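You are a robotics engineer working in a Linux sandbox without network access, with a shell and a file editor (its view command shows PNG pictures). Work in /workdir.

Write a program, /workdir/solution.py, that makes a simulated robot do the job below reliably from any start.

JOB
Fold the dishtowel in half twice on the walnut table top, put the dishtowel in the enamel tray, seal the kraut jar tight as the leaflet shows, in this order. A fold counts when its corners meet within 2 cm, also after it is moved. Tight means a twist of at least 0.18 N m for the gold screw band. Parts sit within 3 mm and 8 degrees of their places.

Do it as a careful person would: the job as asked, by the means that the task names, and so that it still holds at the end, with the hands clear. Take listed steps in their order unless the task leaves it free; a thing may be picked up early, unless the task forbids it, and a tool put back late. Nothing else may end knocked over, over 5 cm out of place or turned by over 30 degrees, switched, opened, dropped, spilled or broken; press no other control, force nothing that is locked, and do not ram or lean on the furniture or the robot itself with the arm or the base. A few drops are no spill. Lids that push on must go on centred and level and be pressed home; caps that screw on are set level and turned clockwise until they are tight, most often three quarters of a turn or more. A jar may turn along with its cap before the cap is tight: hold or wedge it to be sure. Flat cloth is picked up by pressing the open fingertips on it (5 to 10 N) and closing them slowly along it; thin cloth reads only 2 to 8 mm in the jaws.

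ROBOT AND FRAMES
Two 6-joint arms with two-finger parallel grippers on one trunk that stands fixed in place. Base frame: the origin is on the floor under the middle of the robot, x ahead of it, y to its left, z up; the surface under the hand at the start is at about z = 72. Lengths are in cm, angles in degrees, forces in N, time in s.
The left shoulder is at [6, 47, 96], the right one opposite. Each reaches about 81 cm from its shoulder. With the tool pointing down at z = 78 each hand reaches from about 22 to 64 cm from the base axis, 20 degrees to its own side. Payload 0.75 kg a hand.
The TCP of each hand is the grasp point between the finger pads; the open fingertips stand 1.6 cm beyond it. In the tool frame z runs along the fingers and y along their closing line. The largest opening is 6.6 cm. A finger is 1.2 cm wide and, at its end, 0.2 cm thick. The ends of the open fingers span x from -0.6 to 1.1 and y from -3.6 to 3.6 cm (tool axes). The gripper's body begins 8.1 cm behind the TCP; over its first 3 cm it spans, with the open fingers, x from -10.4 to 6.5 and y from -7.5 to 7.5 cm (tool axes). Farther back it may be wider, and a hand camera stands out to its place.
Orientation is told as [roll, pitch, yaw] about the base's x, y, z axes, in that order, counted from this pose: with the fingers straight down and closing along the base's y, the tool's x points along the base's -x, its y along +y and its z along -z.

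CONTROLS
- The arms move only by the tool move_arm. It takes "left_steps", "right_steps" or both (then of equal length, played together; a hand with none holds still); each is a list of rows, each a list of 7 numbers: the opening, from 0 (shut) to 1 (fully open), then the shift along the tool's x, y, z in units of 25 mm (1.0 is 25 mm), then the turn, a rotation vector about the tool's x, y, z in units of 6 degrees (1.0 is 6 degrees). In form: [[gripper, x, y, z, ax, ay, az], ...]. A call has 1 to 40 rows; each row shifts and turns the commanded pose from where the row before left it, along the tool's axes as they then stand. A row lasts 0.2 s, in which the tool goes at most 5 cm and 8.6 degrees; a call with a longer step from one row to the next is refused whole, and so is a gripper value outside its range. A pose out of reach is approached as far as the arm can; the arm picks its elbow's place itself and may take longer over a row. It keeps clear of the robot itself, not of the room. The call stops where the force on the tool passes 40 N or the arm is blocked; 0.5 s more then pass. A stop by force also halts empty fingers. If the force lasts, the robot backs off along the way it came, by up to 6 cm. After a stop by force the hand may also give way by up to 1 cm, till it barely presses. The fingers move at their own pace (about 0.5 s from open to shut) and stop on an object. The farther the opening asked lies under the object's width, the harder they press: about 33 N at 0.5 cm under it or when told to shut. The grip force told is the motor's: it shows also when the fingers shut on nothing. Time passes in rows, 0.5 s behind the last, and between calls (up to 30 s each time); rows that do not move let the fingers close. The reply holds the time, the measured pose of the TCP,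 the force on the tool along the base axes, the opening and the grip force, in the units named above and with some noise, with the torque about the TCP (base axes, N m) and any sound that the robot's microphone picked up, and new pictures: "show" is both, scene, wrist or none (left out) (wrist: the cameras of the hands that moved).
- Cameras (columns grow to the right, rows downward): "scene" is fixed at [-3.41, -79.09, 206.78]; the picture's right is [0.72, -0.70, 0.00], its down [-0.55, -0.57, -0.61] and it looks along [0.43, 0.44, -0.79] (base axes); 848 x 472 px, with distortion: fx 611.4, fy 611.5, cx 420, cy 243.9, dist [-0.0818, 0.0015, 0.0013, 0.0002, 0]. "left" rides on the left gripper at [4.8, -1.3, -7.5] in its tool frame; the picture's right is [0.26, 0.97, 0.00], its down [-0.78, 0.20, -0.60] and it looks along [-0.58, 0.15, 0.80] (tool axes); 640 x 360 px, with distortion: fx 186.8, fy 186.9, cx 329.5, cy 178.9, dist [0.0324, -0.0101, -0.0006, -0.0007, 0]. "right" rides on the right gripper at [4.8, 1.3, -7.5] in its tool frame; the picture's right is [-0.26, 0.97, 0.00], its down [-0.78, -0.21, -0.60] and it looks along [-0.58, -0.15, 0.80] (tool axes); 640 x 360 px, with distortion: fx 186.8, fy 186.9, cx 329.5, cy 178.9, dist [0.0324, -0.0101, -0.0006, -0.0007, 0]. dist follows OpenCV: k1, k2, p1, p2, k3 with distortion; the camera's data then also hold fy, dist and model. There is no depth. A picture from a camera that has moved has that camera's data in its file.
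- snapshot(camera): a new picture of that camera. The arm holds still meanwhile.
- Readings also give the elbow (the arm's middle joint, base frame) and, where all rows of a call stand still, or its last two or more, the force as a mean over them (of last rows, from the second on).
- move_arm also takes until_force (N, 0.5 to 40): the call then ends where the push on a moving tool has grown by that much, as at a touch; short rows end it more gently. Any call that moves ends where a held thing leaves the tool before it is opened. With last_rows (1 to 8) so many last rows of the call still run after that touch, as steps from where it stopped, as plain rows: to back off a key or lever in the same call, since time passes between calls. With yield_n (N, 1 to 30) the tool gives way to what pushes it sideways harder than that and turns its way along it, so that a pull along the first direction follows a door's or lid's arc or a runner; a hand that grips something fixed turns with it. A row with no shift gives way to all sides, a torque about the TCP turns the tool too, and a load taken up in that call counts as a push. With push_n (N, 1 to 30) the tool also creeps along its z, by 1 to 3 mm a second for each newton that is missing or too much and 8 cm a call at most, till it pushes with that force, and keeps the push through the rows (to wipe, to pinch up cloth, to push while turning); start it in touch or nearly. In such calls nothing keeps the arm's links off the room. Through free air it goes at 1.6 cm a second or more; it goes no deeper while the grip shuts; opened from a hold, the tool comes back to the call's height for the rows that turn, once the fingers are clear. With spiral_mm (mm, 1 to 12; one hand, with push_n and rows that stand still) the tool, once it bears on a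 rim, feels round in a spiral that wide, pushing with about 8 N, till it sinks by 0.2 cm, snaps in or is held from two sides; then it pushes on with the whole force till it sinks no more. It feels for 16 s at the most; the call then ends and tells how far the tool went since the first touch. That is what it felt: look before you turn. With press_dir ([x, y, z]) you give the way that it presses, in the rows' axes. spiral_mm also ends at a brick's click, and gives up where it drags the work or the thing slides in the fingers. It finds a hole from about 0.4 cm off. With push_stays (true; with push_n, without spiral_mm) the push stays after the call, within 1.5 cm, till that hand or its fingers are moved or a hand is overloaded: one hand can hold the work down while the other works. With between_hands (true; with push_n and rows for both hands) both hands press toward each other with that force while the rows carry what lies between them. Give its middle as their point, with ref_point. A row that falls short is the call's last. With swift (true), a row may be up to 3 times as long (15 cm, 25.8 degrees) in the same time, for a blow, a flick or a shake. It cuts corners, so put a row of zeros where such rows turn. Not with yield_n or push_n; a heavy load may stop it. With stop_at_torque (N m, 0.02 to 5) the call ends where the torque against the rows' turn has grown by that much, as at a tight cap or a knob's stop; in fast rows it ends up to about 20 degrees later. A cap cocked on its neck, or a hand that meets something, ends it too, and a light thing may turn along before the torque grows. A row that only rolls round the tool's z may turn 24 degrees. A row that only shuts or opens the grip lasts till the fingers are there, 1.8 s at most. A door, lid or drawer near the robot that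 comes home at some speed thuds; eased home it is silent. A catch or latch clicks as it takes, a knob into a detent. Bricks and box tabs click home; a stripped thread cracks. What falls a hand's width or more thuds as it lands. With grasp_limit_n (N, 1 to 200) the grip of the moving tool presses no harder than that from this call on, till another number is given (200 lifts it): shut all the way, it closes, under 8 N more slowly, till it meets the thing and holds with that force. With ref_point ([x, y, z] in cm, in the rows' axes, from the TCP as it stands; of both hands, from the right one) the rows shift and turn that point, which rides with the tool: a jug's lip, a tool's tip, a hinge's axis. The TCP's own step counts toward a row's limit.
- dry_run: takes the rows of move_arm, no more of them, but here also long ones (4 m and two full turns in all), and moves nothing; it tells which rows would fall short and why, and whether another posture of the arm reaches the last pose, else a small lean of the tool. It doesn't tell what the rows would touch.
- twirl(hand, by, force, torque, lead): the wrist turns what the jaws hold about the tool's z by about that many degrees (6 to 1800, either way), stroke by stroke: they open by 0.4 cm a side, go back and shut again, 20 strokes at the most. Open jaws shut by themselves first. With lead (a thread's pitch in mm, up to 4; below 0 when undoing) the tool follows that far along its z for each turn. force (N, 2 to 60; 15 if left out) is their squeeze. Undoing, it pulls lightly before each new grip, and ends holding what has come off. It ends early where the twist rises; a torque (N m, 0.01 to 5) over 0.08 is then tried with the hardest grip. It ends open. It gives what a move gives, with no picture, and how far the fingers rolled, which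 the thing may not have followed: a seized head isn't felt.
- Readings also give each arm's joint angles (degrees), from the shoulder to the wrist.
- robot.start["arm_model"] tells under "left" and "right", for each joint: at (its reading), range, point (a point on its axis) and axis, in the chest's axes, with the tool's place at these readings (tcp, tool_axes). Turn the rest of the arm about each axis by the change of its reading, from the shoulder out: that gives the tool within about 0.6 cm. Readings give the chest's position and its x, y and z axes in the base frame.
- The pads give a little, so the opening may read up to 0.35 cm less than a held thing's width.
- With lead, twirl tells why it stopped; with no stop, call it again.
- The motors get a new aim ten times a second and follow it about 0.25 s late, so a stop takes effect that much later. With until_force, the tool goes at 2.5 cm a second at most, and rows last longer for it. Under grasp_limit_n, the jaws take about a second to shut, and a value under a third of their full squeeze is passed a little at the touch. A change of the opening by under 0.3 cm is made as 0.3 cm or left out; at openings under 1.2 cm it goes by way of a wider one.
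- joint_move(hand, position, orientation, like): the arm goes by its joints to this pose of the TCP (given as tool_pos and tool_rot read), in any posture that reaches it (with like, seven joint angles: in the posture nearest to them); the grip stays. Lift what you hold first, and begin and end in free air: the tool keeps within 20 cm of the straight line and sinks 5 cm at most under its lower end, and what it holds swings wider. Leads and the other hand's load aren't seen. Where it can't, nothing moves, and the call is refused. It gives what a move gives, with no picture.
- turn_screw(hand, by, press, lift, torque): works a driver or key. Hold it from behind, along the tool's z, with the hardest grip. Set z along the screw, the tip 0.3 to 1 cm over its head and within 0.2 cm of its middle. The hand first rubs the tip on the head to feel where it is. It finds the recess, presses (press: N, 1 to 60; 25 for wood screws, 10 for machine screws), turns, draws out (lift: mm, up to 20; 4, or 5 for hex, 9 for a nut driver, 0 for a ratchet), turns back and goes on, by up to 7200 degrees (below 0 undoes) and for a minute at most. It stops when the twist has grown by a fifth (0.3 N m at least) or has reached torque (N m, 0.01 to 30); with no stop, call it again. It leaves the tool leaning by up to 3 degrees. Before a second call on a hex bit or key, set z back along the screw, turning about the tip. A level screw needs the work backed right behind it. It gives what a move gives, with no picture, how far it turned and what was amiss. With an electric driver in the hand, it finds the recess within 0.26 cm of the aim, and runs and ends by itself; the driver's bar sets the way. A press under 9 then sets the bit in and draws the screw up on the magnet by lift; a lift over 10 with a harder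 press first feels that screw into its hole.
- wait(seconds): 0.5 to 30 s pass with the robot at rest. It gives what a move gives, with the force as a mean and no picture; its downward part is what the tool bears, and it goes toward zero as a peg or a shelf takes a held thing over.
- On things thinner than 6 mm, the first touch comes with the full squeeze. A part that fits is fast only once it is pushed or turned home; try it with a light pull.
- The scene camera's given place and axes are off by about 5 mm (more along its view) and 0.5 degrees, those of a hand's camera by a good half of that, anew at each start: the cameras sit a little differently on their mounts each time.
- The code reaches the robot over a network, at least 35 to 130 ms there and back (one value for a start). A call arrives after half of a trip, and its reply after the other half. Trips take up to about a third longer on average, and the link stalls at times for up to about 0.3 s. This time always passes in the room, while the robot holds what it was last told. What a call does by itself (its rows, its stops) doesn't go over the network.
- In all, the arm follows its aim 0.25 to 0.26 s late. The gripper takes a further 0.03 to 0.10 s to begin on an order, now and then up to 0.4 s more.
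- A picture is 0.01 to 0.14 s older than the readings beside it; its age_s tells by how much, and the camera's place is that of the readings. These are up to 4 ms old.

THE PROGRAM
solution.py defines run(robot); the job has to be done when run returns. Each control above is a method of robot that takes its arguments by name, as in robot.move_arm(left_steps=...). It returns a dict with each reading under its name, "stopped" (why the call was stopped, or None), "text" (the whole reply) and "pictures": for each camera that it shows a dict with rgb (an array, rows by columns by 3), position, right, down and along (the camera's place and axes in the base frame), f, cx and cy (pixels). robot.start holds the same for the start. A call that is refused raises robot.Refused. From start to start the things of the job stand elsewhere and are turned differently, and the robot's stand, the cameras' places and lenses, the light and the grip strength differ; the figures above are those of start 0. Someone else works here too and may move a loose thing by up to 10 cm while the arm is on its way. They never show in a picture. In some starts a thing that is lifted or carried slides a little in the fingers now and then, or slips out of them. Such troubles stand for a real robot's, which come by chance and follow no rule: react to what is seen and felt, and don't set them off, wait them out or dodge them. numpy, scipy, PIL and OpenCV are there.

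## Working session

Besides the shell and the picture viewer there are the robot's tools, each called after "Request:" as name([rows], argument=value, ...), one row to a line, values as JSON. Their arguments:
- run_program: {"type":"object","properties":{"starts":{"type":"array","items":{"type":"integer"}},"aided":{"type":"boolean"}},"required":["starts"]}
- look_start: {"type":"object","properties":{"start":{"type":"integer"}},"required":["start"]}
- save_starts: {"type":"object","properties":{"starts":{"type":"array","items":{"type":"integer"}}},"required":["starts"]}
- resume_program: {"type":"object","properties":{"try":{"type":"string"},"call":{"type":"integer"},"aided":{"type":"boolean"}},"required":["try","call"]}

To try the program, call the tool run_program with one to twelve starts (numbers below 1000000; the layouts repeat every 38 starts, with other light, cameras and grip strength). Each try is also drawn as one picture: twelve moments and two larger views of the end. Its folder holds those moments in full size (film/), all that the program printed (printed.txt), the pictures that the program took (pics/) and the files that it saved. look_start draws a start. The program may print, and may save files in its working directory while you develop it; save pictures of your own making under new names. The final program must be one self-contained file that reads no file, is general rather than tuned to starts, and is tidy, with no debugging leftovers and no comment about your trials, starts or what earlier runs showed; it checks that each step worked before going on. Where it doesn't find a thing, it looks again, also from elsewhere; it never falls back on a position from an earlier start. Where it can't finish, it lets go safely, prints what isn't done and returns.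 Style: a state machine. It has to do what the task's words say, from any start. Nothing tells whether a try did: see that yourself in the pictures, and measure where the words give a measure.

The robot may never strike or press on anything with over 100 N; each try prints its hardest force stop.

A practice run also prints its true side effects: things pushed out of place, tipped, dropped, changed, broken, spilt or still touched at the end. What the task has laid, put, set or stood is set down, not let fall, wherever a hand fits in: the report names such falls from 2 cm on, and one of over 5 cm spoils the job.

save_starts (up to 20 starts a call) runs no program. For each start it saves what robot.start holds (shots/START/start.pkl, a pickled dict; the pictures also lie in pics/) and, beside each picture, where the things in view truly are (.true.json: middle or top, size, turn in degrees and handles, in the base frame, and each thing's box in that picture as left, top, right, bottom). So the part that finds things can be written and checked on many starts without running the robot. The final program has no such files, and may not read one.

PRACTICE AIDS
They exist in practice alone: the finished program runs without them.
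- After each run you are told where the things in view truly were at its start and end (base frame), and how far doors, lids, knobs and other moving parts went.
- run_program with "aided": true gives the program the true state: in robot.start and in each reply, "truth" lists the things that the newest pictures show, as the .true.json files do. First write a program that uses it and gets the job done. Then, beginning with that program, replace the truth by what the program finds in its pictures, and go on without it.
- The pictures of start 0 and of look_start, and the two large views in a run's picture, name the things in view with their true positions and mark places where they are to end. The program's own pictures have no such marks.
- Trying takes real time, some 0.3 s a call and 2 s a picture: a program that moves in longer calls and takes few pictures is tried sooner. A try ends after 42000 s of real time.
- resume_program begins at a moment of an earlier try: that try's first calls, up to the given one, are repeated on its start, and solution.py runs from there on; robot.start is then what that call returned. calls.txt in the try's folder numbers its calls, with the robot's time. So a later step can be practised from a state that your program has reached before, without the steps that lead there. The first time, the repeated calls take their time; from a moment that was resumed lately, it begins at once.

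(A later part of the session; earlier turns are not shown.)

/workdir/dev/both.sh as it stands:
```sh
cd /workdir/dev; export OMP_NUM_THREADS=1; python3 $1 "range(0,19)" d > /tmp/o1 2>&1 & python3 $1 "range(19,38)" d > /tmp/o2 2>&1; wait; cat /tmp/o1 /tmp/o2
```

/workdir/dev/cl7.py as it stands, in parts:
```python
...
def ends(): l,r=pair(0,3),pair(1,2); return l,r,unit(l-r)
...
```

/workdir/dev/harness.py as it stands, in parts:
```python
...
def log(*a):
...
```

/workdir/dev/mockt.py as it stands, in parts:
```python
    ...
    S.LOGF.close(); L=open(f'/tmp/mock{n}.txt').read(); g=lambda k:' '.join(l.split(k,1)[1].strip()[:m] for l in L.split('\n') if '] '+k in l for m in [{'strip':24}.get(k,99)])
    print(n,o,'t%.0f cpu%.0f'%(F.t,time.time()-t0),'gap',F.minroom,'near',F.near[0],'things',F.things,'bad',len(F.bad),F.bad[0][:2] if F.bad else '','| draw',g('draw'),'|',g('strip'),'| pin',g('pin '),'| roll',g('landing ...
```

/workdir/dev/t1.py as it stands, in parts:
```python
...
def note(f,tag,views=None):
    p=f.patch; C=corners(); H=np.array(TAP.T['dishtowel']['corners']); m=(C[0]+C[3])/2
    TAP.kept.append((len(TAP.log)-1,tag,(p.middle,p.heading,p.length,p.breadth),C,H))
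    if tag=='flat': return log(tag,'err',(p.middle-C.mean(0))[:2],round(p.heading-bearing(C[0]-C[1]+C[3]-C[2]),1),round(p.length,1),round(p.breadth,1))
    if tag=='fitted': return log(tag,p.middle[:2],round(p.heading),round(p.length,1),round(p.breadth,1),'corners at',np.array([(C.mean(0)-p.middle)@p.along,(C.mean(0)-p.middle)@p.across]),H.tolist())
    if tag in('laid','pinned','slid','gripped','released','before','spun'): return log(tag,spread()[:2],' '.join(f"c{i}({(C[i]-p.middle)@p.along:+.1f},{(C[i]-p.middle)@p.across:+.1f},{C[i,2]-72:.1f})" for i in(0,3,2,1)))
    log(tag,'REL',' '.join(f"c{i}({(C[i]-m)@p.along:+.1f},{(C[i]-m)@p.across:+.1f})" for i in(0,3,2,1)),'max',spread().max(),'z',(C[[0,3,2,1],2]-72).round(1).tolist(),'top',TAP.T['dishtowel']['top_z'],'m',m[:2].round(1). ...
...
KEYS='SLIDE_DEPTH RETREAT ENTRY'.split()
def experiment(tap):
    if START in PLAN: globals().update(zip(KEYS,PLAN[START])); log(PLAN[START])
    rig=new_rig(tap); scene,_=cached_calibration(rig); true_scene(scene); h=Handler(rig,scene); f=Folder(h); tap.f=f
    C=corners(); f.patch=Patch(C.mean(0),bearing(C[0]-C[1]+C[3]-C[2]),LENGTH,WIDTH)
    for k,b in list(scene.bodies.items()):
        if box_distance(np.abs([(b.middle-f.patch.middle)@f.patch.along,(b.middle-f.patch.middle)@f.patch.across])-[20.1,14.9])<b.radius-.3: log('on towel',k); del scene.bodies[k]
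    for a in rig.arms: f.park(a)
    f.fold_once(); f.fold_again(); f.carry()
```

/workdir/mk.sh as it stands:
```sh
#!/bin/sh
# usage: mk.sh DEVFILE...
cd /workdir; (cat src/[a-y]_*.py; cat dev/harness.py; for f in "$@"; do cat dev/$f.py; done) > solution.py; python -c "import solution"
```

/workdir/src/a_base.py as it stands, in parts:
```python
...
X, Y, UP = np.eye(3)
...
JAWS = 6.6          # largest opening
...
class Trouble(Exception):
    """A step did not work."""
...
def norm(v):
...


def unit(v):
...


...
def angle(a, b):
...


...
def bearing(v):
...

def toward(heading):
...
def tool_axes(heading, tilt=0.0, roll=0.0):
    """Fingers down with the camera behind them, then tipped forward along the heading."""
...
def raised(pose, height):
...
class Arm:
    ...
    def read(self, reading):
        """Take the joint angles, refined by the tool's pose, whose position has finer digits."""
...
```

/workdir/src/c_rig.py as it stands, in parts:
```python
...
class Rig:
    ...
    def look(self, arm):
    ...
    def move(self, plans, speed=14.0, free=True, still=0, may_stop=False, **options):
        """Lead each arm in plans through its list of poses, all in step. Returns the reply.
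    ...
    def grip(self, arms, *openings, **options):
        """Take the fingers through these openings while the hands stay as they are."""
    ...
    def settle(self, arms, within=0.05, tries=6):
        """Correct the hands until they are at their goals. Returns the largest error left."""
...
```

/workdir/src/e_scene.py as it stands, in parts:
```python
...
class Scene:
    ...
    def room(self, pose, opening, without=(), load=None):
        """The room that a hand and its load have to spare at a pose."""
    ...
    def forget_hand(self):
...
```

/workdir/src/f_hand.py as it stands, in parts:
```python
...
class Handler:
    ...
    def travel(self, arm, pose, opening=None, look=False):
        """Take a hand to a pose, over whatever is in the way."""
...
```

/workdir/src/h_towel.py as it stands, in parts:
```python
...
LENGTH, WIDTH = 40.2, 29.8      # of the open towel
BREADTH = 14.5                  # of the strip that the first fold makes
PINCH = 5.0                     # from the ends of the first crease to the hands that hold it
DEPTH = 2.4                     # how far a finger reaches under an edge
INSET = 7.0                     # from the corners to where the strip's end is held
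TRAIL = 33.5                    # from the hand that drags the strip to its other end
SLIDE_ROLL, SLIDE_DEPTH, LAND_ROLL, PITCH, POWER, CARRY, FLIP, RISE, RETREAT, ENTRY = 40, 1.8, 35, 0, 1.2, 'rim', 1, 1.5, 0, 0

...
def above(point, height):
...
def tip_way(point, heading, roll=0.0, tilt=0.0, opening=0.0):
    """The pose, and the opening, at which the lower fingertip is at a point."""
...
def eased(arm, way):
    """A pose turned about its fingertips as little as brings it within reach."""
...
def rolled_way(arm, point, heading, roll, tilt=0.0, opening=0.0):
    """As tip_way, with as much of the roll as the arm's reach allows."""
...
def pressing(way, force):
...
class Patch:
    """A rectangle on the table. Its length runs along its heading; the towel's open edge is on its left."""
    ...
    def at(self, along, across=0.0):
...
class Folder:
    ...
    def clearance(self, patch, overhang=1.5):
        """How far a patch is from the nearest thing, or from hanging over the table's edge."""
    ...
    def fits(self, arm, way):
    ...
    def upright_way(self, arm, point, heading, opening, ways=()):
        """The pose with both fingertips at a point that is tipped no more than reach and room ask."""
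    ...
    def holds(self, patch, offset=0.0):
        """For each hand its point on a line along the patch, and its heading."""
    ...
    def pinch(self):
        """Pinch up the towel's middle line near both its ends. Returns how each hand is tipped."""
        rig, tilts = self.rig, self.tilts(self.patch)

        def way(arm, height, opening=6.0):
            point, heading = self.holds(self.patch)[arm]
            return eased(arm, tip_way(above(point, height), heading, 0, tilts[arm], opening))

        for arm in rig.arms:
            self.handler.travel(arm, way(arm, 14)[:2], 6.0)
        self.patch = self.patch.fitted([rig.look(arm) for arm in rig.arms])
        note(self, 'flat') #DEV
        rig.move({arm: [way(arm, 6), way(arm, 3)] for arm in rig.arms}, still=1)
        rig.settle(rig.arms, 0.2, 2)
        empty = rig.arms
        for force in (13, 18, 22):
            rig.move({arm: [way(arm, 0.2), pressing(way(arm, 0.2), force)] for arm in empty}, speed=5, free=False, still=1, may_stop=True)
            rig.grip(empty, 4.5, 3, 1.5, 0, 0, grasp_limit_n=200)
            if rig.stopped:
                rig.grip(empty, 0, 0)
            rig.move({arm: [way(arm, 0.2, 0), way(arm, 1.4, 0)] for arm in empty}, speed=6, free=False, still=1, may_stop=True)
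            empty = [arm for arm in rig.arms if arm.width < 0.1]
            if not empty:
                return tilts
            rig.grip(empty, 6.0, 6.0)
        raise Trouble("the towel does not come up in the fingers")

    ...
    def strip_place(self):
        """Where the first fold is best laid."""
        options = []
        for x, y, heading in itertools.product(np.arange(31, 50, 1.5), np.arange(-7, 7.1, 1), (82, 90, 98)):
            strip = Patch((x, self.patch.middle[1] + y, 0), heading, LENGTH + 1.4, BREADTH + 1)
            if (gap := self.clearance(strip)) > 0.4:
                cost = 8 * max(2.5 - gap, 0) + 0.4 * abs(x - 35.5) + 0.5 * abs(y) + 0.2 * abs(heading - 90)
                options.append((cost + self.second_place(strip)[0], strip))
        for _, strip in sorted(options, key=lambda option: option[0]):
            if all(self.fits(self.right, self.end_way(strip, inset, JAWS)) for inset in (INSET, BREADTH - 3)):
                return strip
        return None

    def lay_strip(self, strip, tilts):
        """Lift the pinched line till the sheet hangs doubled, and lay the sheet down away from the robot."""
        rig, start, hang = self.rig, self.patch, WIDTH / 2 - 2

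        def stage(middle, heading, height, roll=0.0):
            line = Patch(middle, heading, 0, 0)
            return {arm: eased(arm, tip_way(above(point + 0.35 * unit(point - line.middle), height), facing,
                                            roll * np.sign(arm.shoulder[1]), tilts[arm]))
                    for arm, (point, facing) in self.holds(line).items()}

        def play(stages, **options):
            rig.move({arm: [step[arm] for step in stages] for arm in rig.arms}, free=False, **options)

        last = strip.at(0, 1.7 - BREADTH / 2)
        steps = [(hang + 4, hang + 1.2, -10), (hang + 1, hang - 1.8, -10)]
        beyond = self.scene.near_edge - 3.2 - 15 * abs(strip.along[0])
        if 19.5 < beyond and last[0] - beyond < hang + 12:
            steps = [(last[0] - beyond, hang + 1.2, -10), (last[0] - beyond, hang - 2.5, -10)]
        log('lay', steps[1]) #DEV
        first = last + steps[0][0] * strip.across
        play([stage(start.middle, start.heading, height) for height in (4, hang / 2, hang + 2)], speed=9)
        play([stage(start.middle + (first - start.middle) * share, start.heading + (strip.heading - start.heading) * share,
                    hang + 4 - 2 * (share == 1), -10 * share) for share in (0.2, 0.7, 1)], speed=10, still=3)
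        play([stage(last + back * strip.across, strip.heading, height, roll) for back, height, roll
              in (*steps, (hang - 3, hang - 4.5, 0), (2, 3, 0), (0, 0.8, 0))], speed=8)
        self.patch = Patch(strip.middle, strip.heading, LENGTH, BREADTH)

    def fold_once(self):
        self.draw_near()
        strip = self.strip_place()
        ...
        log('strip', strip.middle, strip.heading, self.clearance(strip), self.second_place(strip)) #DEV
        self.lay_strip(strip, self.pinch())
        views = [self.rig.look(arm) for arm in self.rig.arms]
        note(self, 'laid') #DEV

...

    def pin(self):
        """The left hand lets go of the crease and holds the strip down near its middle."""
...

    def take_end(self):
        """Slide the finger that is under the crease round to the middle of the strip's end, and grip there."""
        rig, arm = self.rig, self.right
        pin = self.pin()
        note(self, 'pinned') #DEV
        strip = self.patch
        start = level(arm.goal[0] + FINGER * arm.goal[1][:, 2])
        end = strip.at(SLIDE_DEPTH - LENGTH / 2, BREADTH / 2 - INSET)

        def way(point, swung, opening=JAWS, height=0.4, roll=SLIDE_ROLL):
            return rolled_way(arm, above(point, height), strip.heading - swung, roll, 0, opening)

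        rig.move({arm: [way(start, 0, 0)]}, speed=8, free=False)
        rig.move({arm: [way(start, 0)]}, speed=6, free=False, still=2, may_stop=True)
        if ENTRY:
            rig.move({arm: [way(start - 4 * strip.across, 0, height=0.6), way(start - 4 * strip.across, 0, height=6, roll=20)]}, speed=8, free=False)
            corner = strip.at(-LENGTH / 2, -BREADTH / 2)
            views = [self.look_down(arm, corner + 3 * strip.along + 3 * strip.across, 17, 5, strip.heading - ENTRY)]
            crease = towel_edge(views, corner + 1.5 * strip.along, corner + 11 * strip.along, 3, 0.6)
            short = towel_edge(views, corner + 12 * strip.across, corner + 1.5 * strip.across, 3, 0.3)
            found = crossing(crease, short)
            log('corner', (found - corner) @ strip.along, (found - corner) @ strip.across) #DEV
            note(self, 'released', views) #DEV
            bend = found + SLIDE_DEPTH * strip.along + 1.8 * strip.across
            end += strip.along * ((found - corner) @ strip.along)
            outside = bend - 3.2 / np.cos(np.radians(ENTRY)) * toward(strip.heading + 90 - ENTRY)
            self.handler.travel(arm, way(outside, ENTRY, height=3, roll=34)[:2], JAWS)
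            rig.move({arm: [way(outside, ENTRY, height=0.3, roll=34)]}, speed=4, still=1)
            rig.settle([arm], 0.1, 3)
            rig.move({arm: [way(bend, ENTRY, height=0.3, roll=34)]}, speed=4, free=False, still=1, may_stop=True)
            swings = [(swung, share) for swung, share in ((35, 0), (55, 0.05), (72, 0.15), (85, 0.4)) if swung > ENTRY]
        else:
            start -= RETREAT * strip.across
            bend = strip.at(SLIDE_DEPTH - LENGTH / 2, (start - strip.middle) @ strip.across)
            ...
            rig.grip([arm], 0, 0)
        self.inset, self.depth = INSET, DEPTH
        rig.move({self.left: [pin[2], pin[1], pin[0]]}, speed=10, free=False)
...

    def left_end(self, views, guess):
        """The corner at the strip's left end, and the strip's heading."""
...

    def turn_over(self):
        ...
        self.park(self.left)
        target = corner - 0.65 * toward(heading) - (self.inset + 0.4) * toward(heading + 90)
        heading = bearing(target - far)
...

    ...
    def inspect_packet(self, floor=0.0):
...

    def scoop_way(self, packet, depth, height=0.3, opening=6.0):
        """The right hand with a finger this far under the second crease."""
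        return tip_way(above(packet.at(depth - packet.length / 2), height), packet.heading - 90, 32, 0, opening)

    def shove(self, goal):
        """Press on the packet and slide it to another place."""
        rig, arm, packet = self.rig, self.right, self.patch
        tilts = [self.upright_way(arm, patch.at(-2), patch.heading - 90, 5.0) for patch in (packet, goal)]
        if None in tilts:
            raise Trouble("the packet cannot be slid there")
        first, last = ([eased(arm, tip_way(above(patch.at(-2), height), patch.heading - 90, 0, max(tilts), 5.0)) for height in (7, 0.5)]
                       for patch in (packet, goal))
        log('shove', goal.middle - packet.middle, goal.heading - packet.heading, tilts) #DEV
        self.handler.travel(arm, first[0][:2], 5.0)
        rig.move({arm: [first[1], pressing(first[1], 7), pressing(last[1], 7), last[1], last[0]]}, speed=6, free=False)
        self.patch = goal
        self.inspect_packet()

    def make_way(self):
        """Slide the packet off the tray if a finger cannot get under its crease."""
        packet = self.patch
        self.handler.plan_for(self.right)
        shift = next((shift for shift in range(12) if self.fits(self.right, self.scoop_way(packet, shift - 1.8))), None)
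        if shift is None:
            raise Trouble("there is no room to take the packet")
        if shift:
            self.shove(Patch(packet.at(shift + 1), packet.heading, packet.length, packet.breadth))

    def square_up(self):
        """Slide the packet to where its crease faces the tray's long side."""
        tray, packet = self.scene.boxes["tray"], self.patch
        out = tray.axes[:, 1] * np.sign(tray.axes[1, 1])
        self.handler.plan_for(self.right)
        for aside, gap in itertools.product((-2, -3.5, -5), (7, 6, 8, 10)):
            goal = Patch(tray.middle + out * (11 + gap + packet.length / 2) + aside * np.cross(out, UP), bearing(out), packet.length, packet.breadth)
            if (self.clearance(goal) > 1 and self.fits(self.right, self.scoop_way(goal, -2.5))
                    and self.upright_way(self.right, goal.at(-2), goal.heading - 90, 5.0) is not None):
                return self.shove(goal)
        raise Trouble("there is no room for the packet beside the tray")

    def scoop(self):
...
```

```bash
cd /workdir; python3 - <<'EOF'
s=open('src/h_towel.py').read()
s=s.replace("SLIDE_ROLL, SLIDE_DEPTH, LAND_ROLL, PITCH, POWER, CARRY, FLIP, RISE, RETREAT, ENTRY = 40, 1.8, 35, 0, 1.2, 'rim', 1, 1.5, 0, 0",
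"SLIDE_ROLL, LAND_ROLL, PITCH, POWER, SCOOP_ROLL, SCOOP_DEPTH, LONGER = 40, 35, 0, 1.2, 32, 2.6, 0.4")
a=s.index("    def lay_strip("); b=s.index("    def fold_once(")
s=s[:a]+'''    def crease_ways(self, middle, heading, height, roll=0.0):
        """For both hands the pose that holds the first crease over a line."""
        line = Patch(middle, heading, 0, 0)
        return {arm: eased(arm, tip_way(above(point + 0.35 * unit(point - line.middle), height), facing,
                                        roll * np.sign(arm.shoulder[1]), self.tipped[arm]))
                for arm, (point, facing) in self.holds(line).items()}

    def move_both(self, stages, **options):
        self.rig.move({arm: [stage[arm] for stage in stages] for arm in self.rig.arms}, free=False, **options)

    def lay_strip(self, strip):
        """Lift the pinched line till the sheet hangs doubled, and lay the sheet down away from the robot."""
        start, hang = self.patch, WIDTH / 2 - 2
        self.patch = strip = Patch(strip.middle, strip.heading, LENGTH, BREADTH)
        first = strip.at(0, BREADTH / 2 + 3.6)
        self.move_both([self.crease_ways(start.middle, start.heading, height) for height in (4, hang / 2, hang + 2)], speed=9)
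        self.move_both([self.crease_ways(start.middle + (first - start.middle) * share, start.heading + (strip.heading - start.heading) * share,
                                         hang + 4 - 2 * (share == 1), -10 * share) for share in (0.2, 0.7, 1)], speed=10, still=3)
        self.move_both([self.laying_ways(*step) for step in
                        ((-3.6, hang + 1.2, -10), (-0.6, hang - 1.8, -10), (3.4, hang - 4.5), (11.3, 3), (13.3, 0.8))], speed=8)

    def laying_ways(self, inset, height, roll=0.0):
        return self.crease_ways(self.patch.at(0, BREADTH / 2 - inset), self.patch.heading, height, roll)

'''+s[b:]
s=s.replace("self.lay_strip(strip, self.pinch())\n        views = [self.rig.look(arm) for arm in self.rig.arms]\n","self.pinch()\n        self.lay_strip(strip)\n")
s=s.replace('''        """Pinch up the towel's middle line near both its ends. Returns how each hand is tipped."""
        rig, tilts = self.rig, self.tilts(self.patch)
''','''        """Pinch up the towel's middle line near both its ends."""
        rig, self.tipped = self.rig, self.tilts(self.patch)
''').replace("heading, 0, tilts[arm], opening))\n\n        for arm in rig.arms:\n            self.handler.travel(arm, way(arm, 14)","heading, 0, self.tipped[arm], opening))\n\n        for arm in rig.arms:\n            self.handler.travel(arm, way(arm, 14)").replace("                return tilts\n            rig.grip(empty, 6.0","                return\n            rig.grip(empty, 6.0")
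a=s.index("    def pin("); b=s.index("    def left_end(")
s=s[:a]+'''    def take_end(self):
        """Raise the crease again, pass a finger down behind it, and swing that finger round to the strip's end."""
        rig, left, right, strip = self.rig, self.left, self.right, self.patch
        wall = max(INSET + 0.7, 6)

        def way(inset, height, roll, opening=JAWS, depth=PINCH - 0.35, swung=0):
            point = strip.at(depth - LENGTH / 2, BREADTH / 2 - inset)
            return rolled_way(right, above(point, height), strip.heading - swung, roll, 0, opening)

        top = 14.7 - wall
        self.move_both([self.laying_ways(11.3, 3.4), self.laying_ways(wall, top)], speed=7, still=1)
        note(self, 'raised') #DEV
        rig.grip([right], 1.2, 2.2)
        self.move_both([self.laying_ways(wall, top) | {right: way(wall + 1.3, 0.55 * top, 12, 4)},
                        self.laying_ways(wall + 1.5, top - 1.3) | {right: way(wall + 0.5, 1.5, 26, 6)}], speed=5)
        note(self, 'wall', [rig.look(right), rig.look(left)]) #DEV
        self.move_both([self.laying_ways(*step) | {right: way(wall - 0.7, 0.4, SLIDE_ROLL)} for step in ((11.3, 3.3), (13.3, 0.8))], speed=6)
        note(self, 'before', [rig.look(right)]) #DEV
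        rig.move({right: [way(inset, 0.4, SLIDE_ROLL, JAWS, depth, swung) for inset, depth, swung in
                          ((wall - 0.7, 4.6, 25), (wall - 0.7, 4.4, 50), (INSET, 3.6, 75), (INSET, 3, 90), (INSET, DEPTH, 90))]},
                 speed=6, free=False)
        note(self, 'slid', [rig.look(right)]) #DEV
        rig.move({right: [way(INSET, 0.4, SLIDE_ROLL, JAWS * share, DEPTH, 90) for share in (0.66, 0.33, 0)]},
                 speed=3, free=False, still=3, may_stop=True)
        if rig.stopped:
            rig.grip([right], 0, 0)
        rig.grip([left], 1.5, 3)
        rig.move({left: [raised(left.goal, 1.5), eased(left, raised(left.goal, 4)), eased(left, (*raised(left.goal, 8), JAWS))]}, speed=10)
        note(self, 'gripped', rig.look(right)) #DEV
        if right.width < 0.15:
            raise Trouble("the strip's end is not in the fingers")

'''+s[b:]
s=s.replace("self.inset","INSET").replace("self.depth","DEPTH").replace("corner - 0.65 * toward(heading)","corner - (0.65 - LONGER) * toward(heading)")
s=s.replace("for inset in (INSET, BREADTH - 3)):","for inset in (INSET, BREADTH - 5)):")
a=s.index("    def scoop_way(")
s=s[:a]+'''    def scoop_way(self, packet, depth, height=0.3, opening=6.0):
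        """The right hand with a finger this far under the second crease."""
        return tip_way(above(packet.at(depth - packet.length / 2), height), packet.heading - 90, SCOOP_ROLL, 0, opening)

    def shove_tilt(self, packet):
        return self.upright_way(self.right, packet.at(-2), packet.heading - 90, 5.0)

    def tray_way(self, laid, along, height, roll, opening=0.0):
        """The right hand on the line of the packet's place in the tray, counted from where it lays the crease."""
        return rolled_way(self.right, above(laid.at(SCOOP_DEPTH - laid.length / 2 + along), height), laid.heading - 90, roll, 0, opening)

    def plan_entry(self):
        """A place beside the tray from which the packet can be drawn straight in, and its place in the tray."""
        tray, packet, options = self.scene.boxes["tray"], self.patch, []
        side = bearing(tray.axes[:, 1] * np.sign(tray.axes[1, 1]))
        self.scene.forget_hand()
        for swung, aside in ((0, 0), (0, 2), (0, 3.5), (0, 5), (70, 0), (80, 0), (90, 0)):
            laid = Patch(tray.middle + aside * toward(side + 90), side + swung, packet.length, BREADTH)
            for away in range(24, 36):
                stage = Patch(laid.at(away), laid.heading, packet.length, packet.breadth)
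                gap = self.clearance(stage, 4)
                if gap > 0.5 and self.fits(self.right, self.scoop_way(stage, -2.8)) and (tilt := self.shove_tilt(stage)) is not None:
                    lean = angle(self.tray_way(laid, 0, 1.6, 14)[1][:, 2], tool_axes(laid.heading - 90, 0, 14)[:, 2])
                    cost = norm(stage.middle - packet.middle) + 0.2 * abs(stage.heading - packet.heading) + 0.3 * (abs(tilt) + lean)
                    options.append((cost + 3 * max(4 - gap, 0) + (aside - 2) ** 2 / 2, stage, laid))
                    break
        if not options:
            raise Trouble("there is no room for the packet beside the tray")
        return min(options, key=lambda option: option[0])[1:]

    def shove(self, goal):
        """Press on the packet and slide it to another place."""
        rig, arm, packet = self.rig, self.right, self.patch
        tilt = max(self.shove_tilt(patch) or 0 for patch in (packet, goal))
        first, last = ([eased(arm, tip_way(above(patch.at(-2), height), patch.heading - 90, 0, tilt, 5.0)) for height in (7, 0.5)]
                       for patch in (packet, goal))
        log('shove', (goal.middle - packet.middle)[:2].round(), round(goal.heading - packet.heading), tilt) #DEV
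        self.handler.travel(arm, first[0][:2], 5.0)
        rig.move({arm: [first[1], pressing(first[1], 7), pressing(last[1], 7), last[1], last[0]]}, speed=6, free=False)
        self.patch = goal
        self.inspect_packet()

    def scoop(self):
        rig, arm, packet = self.rig, self.right, self.patch
        self.handler.travel(arm, self.scoop_way(packet, -1.8, 3)[:2], 6.0)
        rig.move({arm: [self.scoop_way(packet, -1.8)]}, speed=4, still=1)
        rig.settle([arm], 0.1, 3)
        rig.move({arm: [self.scoop_way(packet, SCOOP_DEPTH)]}, speed=4, free=False, still=1, may_stop=True)
        note(self, 'scooped', rig.look(arm)) #DEV
        rig.move({arm: [self.scoop_way(packet, SCOOP_DEPTH, 0.4, opening) for opening in (4.8, 3.6, 2.4, 1.2, 0)]},
                 speed=2, free=False, still=3, may_stop=True)
        if rig.stopped:
            rig.grip([arm], 0, 0)
        note(self, 'taken', rig.look(arm)) #DEV

    def drag_in(self, laid):
        """Draw the packet by its crease over the tray's rim, and let go."""
        rig, arm, packet = self.rig, self.right, self.patch
        away = (packet.middle - laid.middle) @ laid.along
        log('tray', round(laid.heading), round(away), [round(angle(self.tray_way(laid, 0, 1.6, 14)[1][:, 2], -UP))]) #DEV
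        rig.move({arm: [self.scoop_way(packet, SCOOP_DEPTH, 3, 0), self.tray_way(laid, away - 2, 5.5, 35), self.tray_way(laid, 8.4, 5.5, 35)]},
                 speed=6, free=False)
        note(self, 'hanging', rig.look(arm)) #DEV
        rig.move({arm: [self.tray_way(laid, *step) for step in ((0, 4.5, 30), (-0.5, 3, 22), (-0.5, 1.6, 14))]}, speed=6, free=False, still=1)
        note(self, 'down', rig.look(arm)) #DEV
        rig.move({arm: [self.tray_way(laid, *step) for step in
                        ((-0.5, 1.6, 14, 1.5), (-0.5, 1.6, 14, 3.5), (-1.8, 3.3, 25, 3.5), (-3.5, 5, 25, 3.5), (-3.5, 9, 10, JAWS))]},
                 speed=6, free=False)
        self.patch = laid

    def carry(self):
        stage, laid = self.plan_entry()
        self.shove(stage)
        self.scoop()
        self.drag_in(laid)
        self.inspect_packet(0.4)
'''
open('src/h_towel.py','w').write(s)
t=open('dev/t1.py').read()
a=t.index('PLAN='); b=t.index('def experiment')
t=t[:a]+"""PLAN={0:(4,0,32,2.6),2:(4,12,32,3.6),3:(5.5,0,42,2.6),4:(5.5,12,42,3.6),5:(7,15,32,2.6),6:(4,0,32,3.6),7:(5.5,0,32,3.6),8:(4,-10,42,2.6),11:(5.5,12,32,2.6),13:(7,20,42,3.6),14:(3,0,32,3.6),44:(5.5,20,42,2.6)}
KEYS='INSET PITCH SCOOP_ROLL SCOOP_DEPTH'.split()
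"""+t[b:]
t=t.replace("'before','spun')","'before','spun','raised','wall')")
open('dev/t1.py','w').write(t)
EOF
./mk.sh t1; bash dev/both.sh mockt.py | cut -c1-250
```

```text
0 there is no room for the packet beside the tr t88 cpu3 gap (8.6, 5) near 21.5 things (3.5, 11, 'r') bad 0  | draw [-2.  0.  0.] [0, 0] | [38.5  -5.78  0.  ] 90 2 | pin  | roll 32 | shove   
1 ok t132 cpu3 gap (8.6, 5) near 20.0 things (0.5, 55, 'r') bad 0  | draw [-2.  0.  0.] [0, 0] | [37.   -5.78  0.  ] 90 1 | pin  | roll 35 | shove [20. 10.] -2 21 chamber 87 31 [14]
2 ok t128 cpu4 gap (9,) near 21.0 things (-0.2, 23, 'r') bad 0  | draw [0. 0. 0.] [0, 0] | [35.5  -9.05  0.  ] 90 3 | pin  | roll 35 | shove [3. 1.] 18 0  107 31 [14]
3 ok t123 cpu3 gap (9,) near 23.0 things (0.9, 52, 'r') bad 0  | draw [0. 0. 0.] [0, 0] | [34.    4.23  0.  ] 90 3 | pin  | roll 11 | shove [17.  7.] -5 21  84 31 [14]
4 ok t127 cpu4 gap (9,) near 22.8 things (0.5, 52, 'r') bad 0  | draw [0. 0. 0.] [0, 0] | [34.   -1.77  0.  ] 90 3 | pin  | roll 29 | shove [15.  8.] 2 3  91 31 [14]
5 ok t126 cpu4 gap (9,) near 22.8 things (0.5, 52, 'r') bad 0  | draw [0. 0. 0.] [0, 0] | [34.   -2.88  0.  ] 90 2 | pin  | roll 32 | shove [19. 10.] -3 15  86 31 [14]
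6 ok t126 cpu4 gap (9,) near 20.1 things (-0.0, 23, 'r') bad 0  | draw [0. 0. 0.] [0, 0] | [35.5  -5.62  0.  ] 90 4 | pin  | roll 35 | shove [1. 6.] 12 0  101 31 [14]
7 there is no room for the packet beside the tr t85 cpu3 gap (9,) near 25.2 things (2.6, 38, 'r') bad 0  | draw [0. 0. 0.] [0, 0] | [32.5  -2.48  0.  ] 90 1 | pin  | roll 32 | shove   
8 ok t134 cpu3 gap (8.6, 5) near 21.2 things (0.6, 57, 'r') bad 0  | draw [-6.  0.  0.] [0, 0] | [ 35.5  -11.67   0.  ] 9 | pin  | roll 35 | shove [12.  3.] 8 0  97 31 [14]
9 ok t125 cpu5 gap (9,) near 19.6 things (0.0, 23, 'r') bad 0  | draw [0. 0. 0.] [0, 0] | [35.5  -4.77  0.  ] 90 4 | pin  | roll 35 | shove [5. 8.] 21 0 bung 110 31 [14]
10 ok t140 cpu4 gap (8.6, 5) near 21.4 things (0.6, 57, 'r') bad 0  | draw [-4. -2.  0.] [0, 0] | [ 35.5  -11.78   0.  ] 9 | pin  | roll 35 | shove [ 1. -2.] 25 0  114 31 [14]
11 ok t126 cpu3 gap (9,) near 22.9 things (0.6, 54, 'r') bad 0  | draw [0. 0. 0.] [0, 0] | [34.   -9.78  0.  ] 90 4 | pin  | roll 35 | shove [3. 2.] 27 0  116 31 [14]
12 there is no room for the packet beside the tr t79 cpu3 gap (9,) near 23.7 things (1.3, 23, 'r') bad 0  | draw [0. 0. 0.] [0, 0] | [31.    5.22  0.  ] 90 2 | pin  | roll 8 | shove   
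13 ok t132 cpu4 gap (9,) near 23.5 things (-0.1, 23, 'r') bad 0  | draw [0. 0. 0.] [0, 0] | [31.   -4.78  0.  ] 98 2 | pin  | roll 32 | shove [17.  2.] -17 0  80 31 [14]
14 there is no room for the packet beside the tr t82 cpu3 gap (9,) near 22.9 things (2.4, 38, 'r') bad 0  | draw [0. 0. 0.] [0, 0] | [34.  -4.2  0. ] 90 3.25 | pin  | roll 35 | shove   
15 there is no room to lay the first fold t16 cpu1 gap (8.6, 5) near 25.4 things (5.0, 5, 'l') bad 0  | draw [-6.  0.  0.] [0, 0] |  | pin  | roll  | shove   
16 ok t127 cpu5 gap (9,) near 22.8 things (0.5, 52, 'r') bad 0  | draw [0. 0. 0.] [0, 0] | [34.  -1.1  0. ] 90 2.52 | pin  | roll 26 | shove [15.  8.] 1 0  90 31 [14]
17 ok t136 cpu4 gap (9,) near 24.3 things (0.5, 52, 'r') bad 0  | draw [0. 0. 0.] [0, 0] | [32.5 -1.6  0. ] 90 1.75 | pin  | roll 26 | shove [16.  8.] 1 6  90 31 [14]
18 there is no room for the packet beside the tr t89 cpu4 gap (8.6, 5) near 21.5 things (2.7, 11, 'r') bad 0  | draw [-2. -2.  0.] [0, 0] | [38.5 -4.5  0. ] 90 2.75 | pin  | roll 29 | shove   
19 there is no room for the packet beside the tr t85 cpu3 gap (9,) near 25.2 things (-0.3, 23, 'r') bad 0  | draw [0. 0. 0.] [0, 0] | [32.5   3.23  0.  ] 90 0 | pin  | roll 17 | shove   
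20 ok t125 cpu3 gap (9,) near 19.4 things (-0.1, 23, 'r') bad 0  | draw [0. 0. 0.] [0, 0] | [32.5   8.22  0.  ] 90 1 | pin  | roll 2 | shove [17.  5.] -15 36  74 31 [14]
21 there is no room to lay the first fold t6 cpu1 gap (9,) near 99 things (12.0, 1, 'l') bad 0  | draw [0. 0. 0.] [0, 0] |  | pin  | roll  | shove   
22 ok t131 cpu3 gap (8.6, 5) near 21.7 things (-0.4, 26, 'r') bad 0  | draw [-2.  0.  0.] [0, 0] | [38.5  -2.78  0.  ] 90 2 | pin  | roll 23 | shove [10.  5.] -10 0 bung 79 31 [14]
23 ok t124 cpu3 gap (9,) near 22.9 things (-0.2, 23, 'r') bad 0  | draw [0. 0. 0.] [0, 0] | [34.   -0.18  0.  ] 90 2 | pin  | roll 23 | shove [7. 8.] 8 0  97 31 [14]
24 ok t122 cpu3 gap (9,) near 21.4 things (-0.1, 23, 'r') bad 0  | draw [0. 0. 0.] [0, 0] | [38.5   0.23  0.  ] 90 2 | pin  | roll 14 | shove [10.  8.] 1 3  90 31 [14]
25 ok t136 cpu3 gap (9,) near 21.5 things (0.9, 52, 'r') bad 0  | draw [0. 0. 0.] [0, 0] | [32.5  -3.68  0.  ] 90 1 | pin  | roll 35 | shove [22. 11.] -9 21  80 31 [14]
26 ok t136 cpu3 gap (9,) near 25.2 things (0.6, 54, 'r') bad 0  | draw [0. 0. 0.] [3, 0] | [ 32.5  -11.78   0.  ] 9 | pin  | roll 35 | shove [16.  3.] 3 0  92 31 [14]
27 ok t125 cpu4 gap (9,) near 21.2 things (0.6, 54, 'r') bad 0  | draw [0. 0. 0.] [3, 0] | [35.5  -9.78  0.  ] 90 4 | pin  | roll 35 | shove [ 6. -1.] 22 0  111 31 [14]
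28 ok t131 cpu3 gap (8.6, 5) near 21.8 things (0.2, 12, 'l') bad 0  | draw [-2.  0.  0.] [0, 0] | [38.5  -6.78  0.  ] 90 2 | pin  | roll 35 | shove [1. 4.] 41 0  130 35 [12]
29 there is no room for the packet beside the tr t85 cpu3 gap (9,) near 23.7 things (1.9, 38, 'r') bad 0  | draw [0. 0. 0.] [0, 0] | [31.    5.22  0.  ] 90 2 | pin  | roll 14 | shove  bung chamber 
30 ok t122 cpu3 gap (9,) near 25.2 things (-0.6, 24, 'l') bad 0  | draw [0. 0. 0.] [0, 0] | [34.    3.23  0.  ] 98 0 | pin  | roll 8 | shove [13.  3.] -25 3  72 31 [14]
31 there is no room for the packet beside the tr t96 cpu2 gap (8.5, 5) near 21.4 things (1.9, 11, 'l') bad 0  | draw [-4.  0.  0.] [0, 0] | [32.5  -7.18  0.  ] 82 2 | pin  | roll 35 | shove  bell 
32 there is no room for the packet beside the tr t82 cpu3 gap (9,) near 22.8 things (2.3, 38, 'r') bad 0  | draw [0. 0. 0.] [3, 0] | [ 34.   -11.78   0.  ] 9 | pin  | roll 35 | shove  bung 
33 ok t133 cpu4 gap (9,) near 22.9 things (0.6, 52, 'r') bad 0  | draw [0. 0. 0.] [0, 0] | [34.   -3.53  0.  ] 90 3 | pin  | roll 35 | shove [-0.  5.] 48 0  137 35 [6]
34 there is no room for the packet beside the tr t88 cpu3 gap (8.6, 5) near 21.6 things (2.8, 11, 'l') bad 0  | draw [-4.  2.  0.] [0, 0] | [ 38.5  -11.78   0.  ] 9 | pin  | roll 32 | shove   
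35 ok t133 cpu4 gap (9,) near 25.1 things (0.6, 54, 'r') bad 0  | draw [0. 0. 0.] [0, 0] | [ 32.5 -10.4   0. ] 90 1 | pin  | roll 35 | shove [2. 2.] 11 0  100 31 [14]
36 ok t126 cpu5 gap (9,) near 22.9 things (0.6, 54, 'r') bad 0  | draw [0. 0. 0.] [0, 0] | [34.  -3.7  0. ] 90 3.25 | pin  | roll 35 | shove [16.  8.] 4 0  93 31 [14]
37 ok t124 cpu3 gap (9,) near 22.0 things (0.5, 52, 'r') bad 0  | draw [0. 0. 0.] [0, 0] | [32.5   4.22  0.  ] 90 1 | pin  | roll 8 | shove [14.  9.] 8 18 bung 97 31 [14]
```

```bash
cd /workdir; python3 - <<'EOF'
s=open('src/h_towel.py').read()
a=s.index("    def tray_way("); b=s.index("    def shove(")
s=s[:a]+'''    def tray_way(self, laid, along, height, roll, opening=0.0, skew=0.0):
        """The right hand on the line of the packet's place in the tray, counted from where it lays the crease."""
        point = laid.at(SCOOP_DEPTH - laid.length / 2 + along)
        return rolled_way(self.right, above(point, height), laid.heading + skew - 90, roll, 0, opening)

    def plan_entry(self):
        """A place beside the tray from which the packet can be drawn in, and its place in the tray."""
        tray, packet, options = self.scene.boxes["tray"], self.patch, []
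        side, trail = bearing(tray.axes[:, 1] * np.sign(tray.axes[1, 1])), packet.length / 2 - SCOOP_DEPTH
        self.scene.forget_hand()
        for (swung, aside), skew in itertools.product(((0, 0), (0, 2), (0, 3.5), (0, 5), (70, 0), (80, 0), (90, 0)), (0, 10, 20, 30, 40)):
            laid = Patch(tray.middle + aside * toward(side + 90), side + swung, packet.length, BREADTH)
            heading = laid.heading + skew * np.sign(90 - laid.heading)
            for away in range(26, 38):
                stage = Patch(laid.at(away - trail) + trail * toward(heading), heading, packet.length, packet.breadth)
                if (gap := self.clearance(stage, 2)) > 0.5 and self.scene.room(self.scoop_way(stage, -2.8)[:2], 6.0) >= 0:
                    cost = norm(stage.middle - packet.middle) + 0.2 * abs(heading - packet.heading) + 0.6 * skew
                    options.append((cost + 3 * max(3 - gap, 0) + (aside - 2) ** 2 / 2, stage, laid))
                    break
        for _, stage, laid in sorted(options, key=lambda option: option[0]):
            if self.fits(self.right, self.scoop_way(stage, SCOOP_DEPTH)) and (self.shove_tilt(stage) or 0) < 30 and self.shove_tilt(stage) is not None:
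                return stage, laid
        raise Trouble("there is no room for the packet beside the tray")

'''+s[b:]
a=s.index("        away = (packet.middle - laid.middle)"); b=s.index("        note(self, 'hanging'")
s=s[:a]+'''        away, skew = (packet.at(-packet.length / 2) - laid.at(-laid.length / 2)) @ laid.along, packet.heading - laid.heading
        log('tray', round(laid.heading), round(away), round(skew), [round(angle(self.tray_way(laid, 0, 1.6, 14)[1][:, 2], -UP))]) #DEV
        rig.move({arm: [self.scoop_way(packet, SCOOP_DEPTH, 3, 0)]
                  + [self.tray_way(laid, along, HIGH, 35, 0, skew * np.exp((along - away) / 10)) for along in np.linspace(away - 2, 8.4, 4)]},
                 speed=6, free=False)
'''+s[b:]
s=s.replace("SCOOP_DEPTH, LONGER = 40, 35, 0, 1.2, 32, 2.6, 0.4","SCOOP_DEPTH, LONGER, HIGH = 40, 35, 0, 1.2, 32, 2.6, 0.4, 6")
open('src/h_towel.py','w').write(s)
m=open('dev/mockt.py').read()
m=m.replace(""",'gap',F.minroom,'near',F.near[0]""","").replace("""'| pin',g('pin '),""","")
open('dev/mockt.py','w').write(m)
EOF
./mk.sh t1; bash dev/both.sh mockt.py | sed 's/| draw.*| roll/| roll/' | cut -c1-200
```

```text
0 ok t133 cpu4 things (0.4, 55, 'r') bad 0  | roll 32 | shove [2. 3.] 27 0  136 34 -20 [15]
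1 ok t133 cpu3 things (0.5, 55, 'r') bad 0  | roll 35 | shove [20. 10.] -2 21 chamber 87 31 0 [14]
2 ok t128 cpu4 things (-0.2, 23, 'r') bad 0  | roll 35 | shove [3. 1.] 18 0  107 31 0 [14]
3 ok t124 cpu4 things (0.9, 52, 'r') bad 0  | roll 11 | shove [17.  7.] -5 21  84 31 0 [14]
4 ok t127 cpu4 things (0.5, 52, 'r') bad 0  | roll 29 | shove [15.  8.] 2 3  91 31 0 [14]
5 ok t127 cpu4 things (0.5, 52, 'r') bad 0  | roll 32 | shove [19. 10.] -3 15  86 31 0 [14]
6 ok t127 cpu4 things (-0.0, 23, 'r') bad 0  | roll 35 | shove [1. 6.] 12 0  101 31 0 [14]
7 ok t134 cpu4 things (1.2, 45, 'r') bad 0  | roll 32 | shove [1. 2.] 4 0  133 32 -40 [14]
8 ok t135 cpu4 things (0.6, 57, 'r') bad 0  | roll 35 | shove [12.  3.] 8 0  97 31 0 [14]
9 ok t126 cpu5 things (0.0, 23, 'r') bad 0  | roll 35 | shove [5. 8.] 21 0 bung 110 31 0 [14]
10 ok t141 cpu4 things (0.6, 57, 'r') bad 0  | roll 35 | shove [ 1. -2.] 25 0  114 31 0 [14]
11 ok t126 cpu3 things (0.6, 54, 'r') bad 0  | roll 35 | shove [3. 2.] 27 0  116 31 0 [14]
12 ok t123 cpu3 things (1.3, 23, 'r') bad 0  | roll 8 | shove [-3. -1.] 11 0  130 33 -30 [14]
13 ok t133 cpu4 things (-0.1, 23, 'r') bad 0  | roll 32 | shove [17.  2.] -17 0  80 31 0 [14]
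14 ok t137 cpu4 things (0.6, 52, 'r') bad 0  | roll 35 | shove [1. 6.] 14 0  133 33 -30 [14]
15 there is no room to lay the first fold t16 cpu1 things (5.0, 5, 'l') bad 0  | roll  | shove   
16 ok t127 cpu5 things (0.5, 52, 'r') bad 0  | roll 26 | shove [15.  8.] 1 0  90 31 0 [14]
17 ok t136 cpu4 things (0.5, 52, 'r') bad 0  | roll 26 | shove [16.  8.] 1 6  90 31 0 [14]
18 ok t133 cpu5 things (0.5, 55, 'r') bad 0  | roll 29 | shove [1. 7.] 20 0  139 33 -30 [12]
19 ok t136 cpu4 things (-0.3, 23, 'r') bad 0  | roll 17 | shove [19.  4.] -2 9  67 31 20 [14]
20 ok t125 cpu4 things (-0.1, 23, 'r') bad 0  | roll 2 | shove [17.  4.] -5 24  74 31 10 [14]
21 there is no room to lay the first fold t6 cpu1 things (12.0, 1, 'l') bad 0  | roll  | shove   
22 ok t131 cpu4 things (-0.4, 26, 'r') bad 0  | roll 23 | shove [10.  5.] -10 0 bung 79 31 0 [14]
23 ok t124 cpu4 things (-0.2, 23, 'r') bad 0  | roll 23 | shove [7. 8.] 8 0  97 31 0 [14]
24 ok t123 cpu3 things (-0.1, 23, 'r') bad 0  | roll 14 | shove [10.  8.] 1 3  90 31 0 [14]
25 ok t137 cpu4 things (0.8, 52, 'r') bad 0  | roll 35 | shove [22. 11.] 1 18  80 31 10 [14]
26 ok t137 cpu3 things (0.6, 54, 'r') bad 0  | roll 35 | shove [16.  3.] 3 0  92 31 0 [14]
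27 ok t126 cpu5 things (0.6, 54, 'r') bad 0  | roll 35 | shove [ 6. -1.] 22 0  111 31 0 [14]
28 ok t133 cpu3 things (0.2, 12, 'l') bad 0  | roll 35 | shove [2. 5.] 31 0  130 35 -10 [12]
29 ok t135 cpu4 things (0.9, 52, 'r') bad 0  | roll 14 | shove [19.  9.] 1 27 bung chamber 80 31 10 [14]
30 ok t123 cpu3 things (-0.6, 24, 'l') bad 0  | roll 8 | shove [13.  3.] -25 3  72 31 0 [14]
31 ok t142 cpu3 things (1.2, 48, 'r') bad 0  | roll 35 | shove [-1. -0.] 20 0 bell 141 32 -40 [14]
32 ok t135 cpu3 things (1.0, 52, 'r') bad 0  | roll 35 | shove [ 0. -4.] 16 0 bung 135 33 -30 [12]
33 ok t135 cpu4 things (0.6, 52, 'r') bad 0  | roll 35 | shove [2. 6.] 28 0  137 34 -20 [6]
34 ok t131 cpu3 things (0.5, 55, 'r') bad 0  | roll 32 | shove [ 1. -9.] 15 0  144 32 -40 [8]
35 ok t133 cpu3 things (0.6, 54, 'r') bad 0  | roll 35 | shove [2. 2.] 11 0  100 31 0 [14]
36 ok t127 cpu5 things (0.6, 54, 'r') bad 0  | roll 35 | shove [16.  8.] 4 0  93 31 0 [14]
37 ok t124 cpu3 things (0.5, 52, 'r') bad 0  | roll 8 | shove [14.  9.] 8 18 bung 97 31 0 [14]
```

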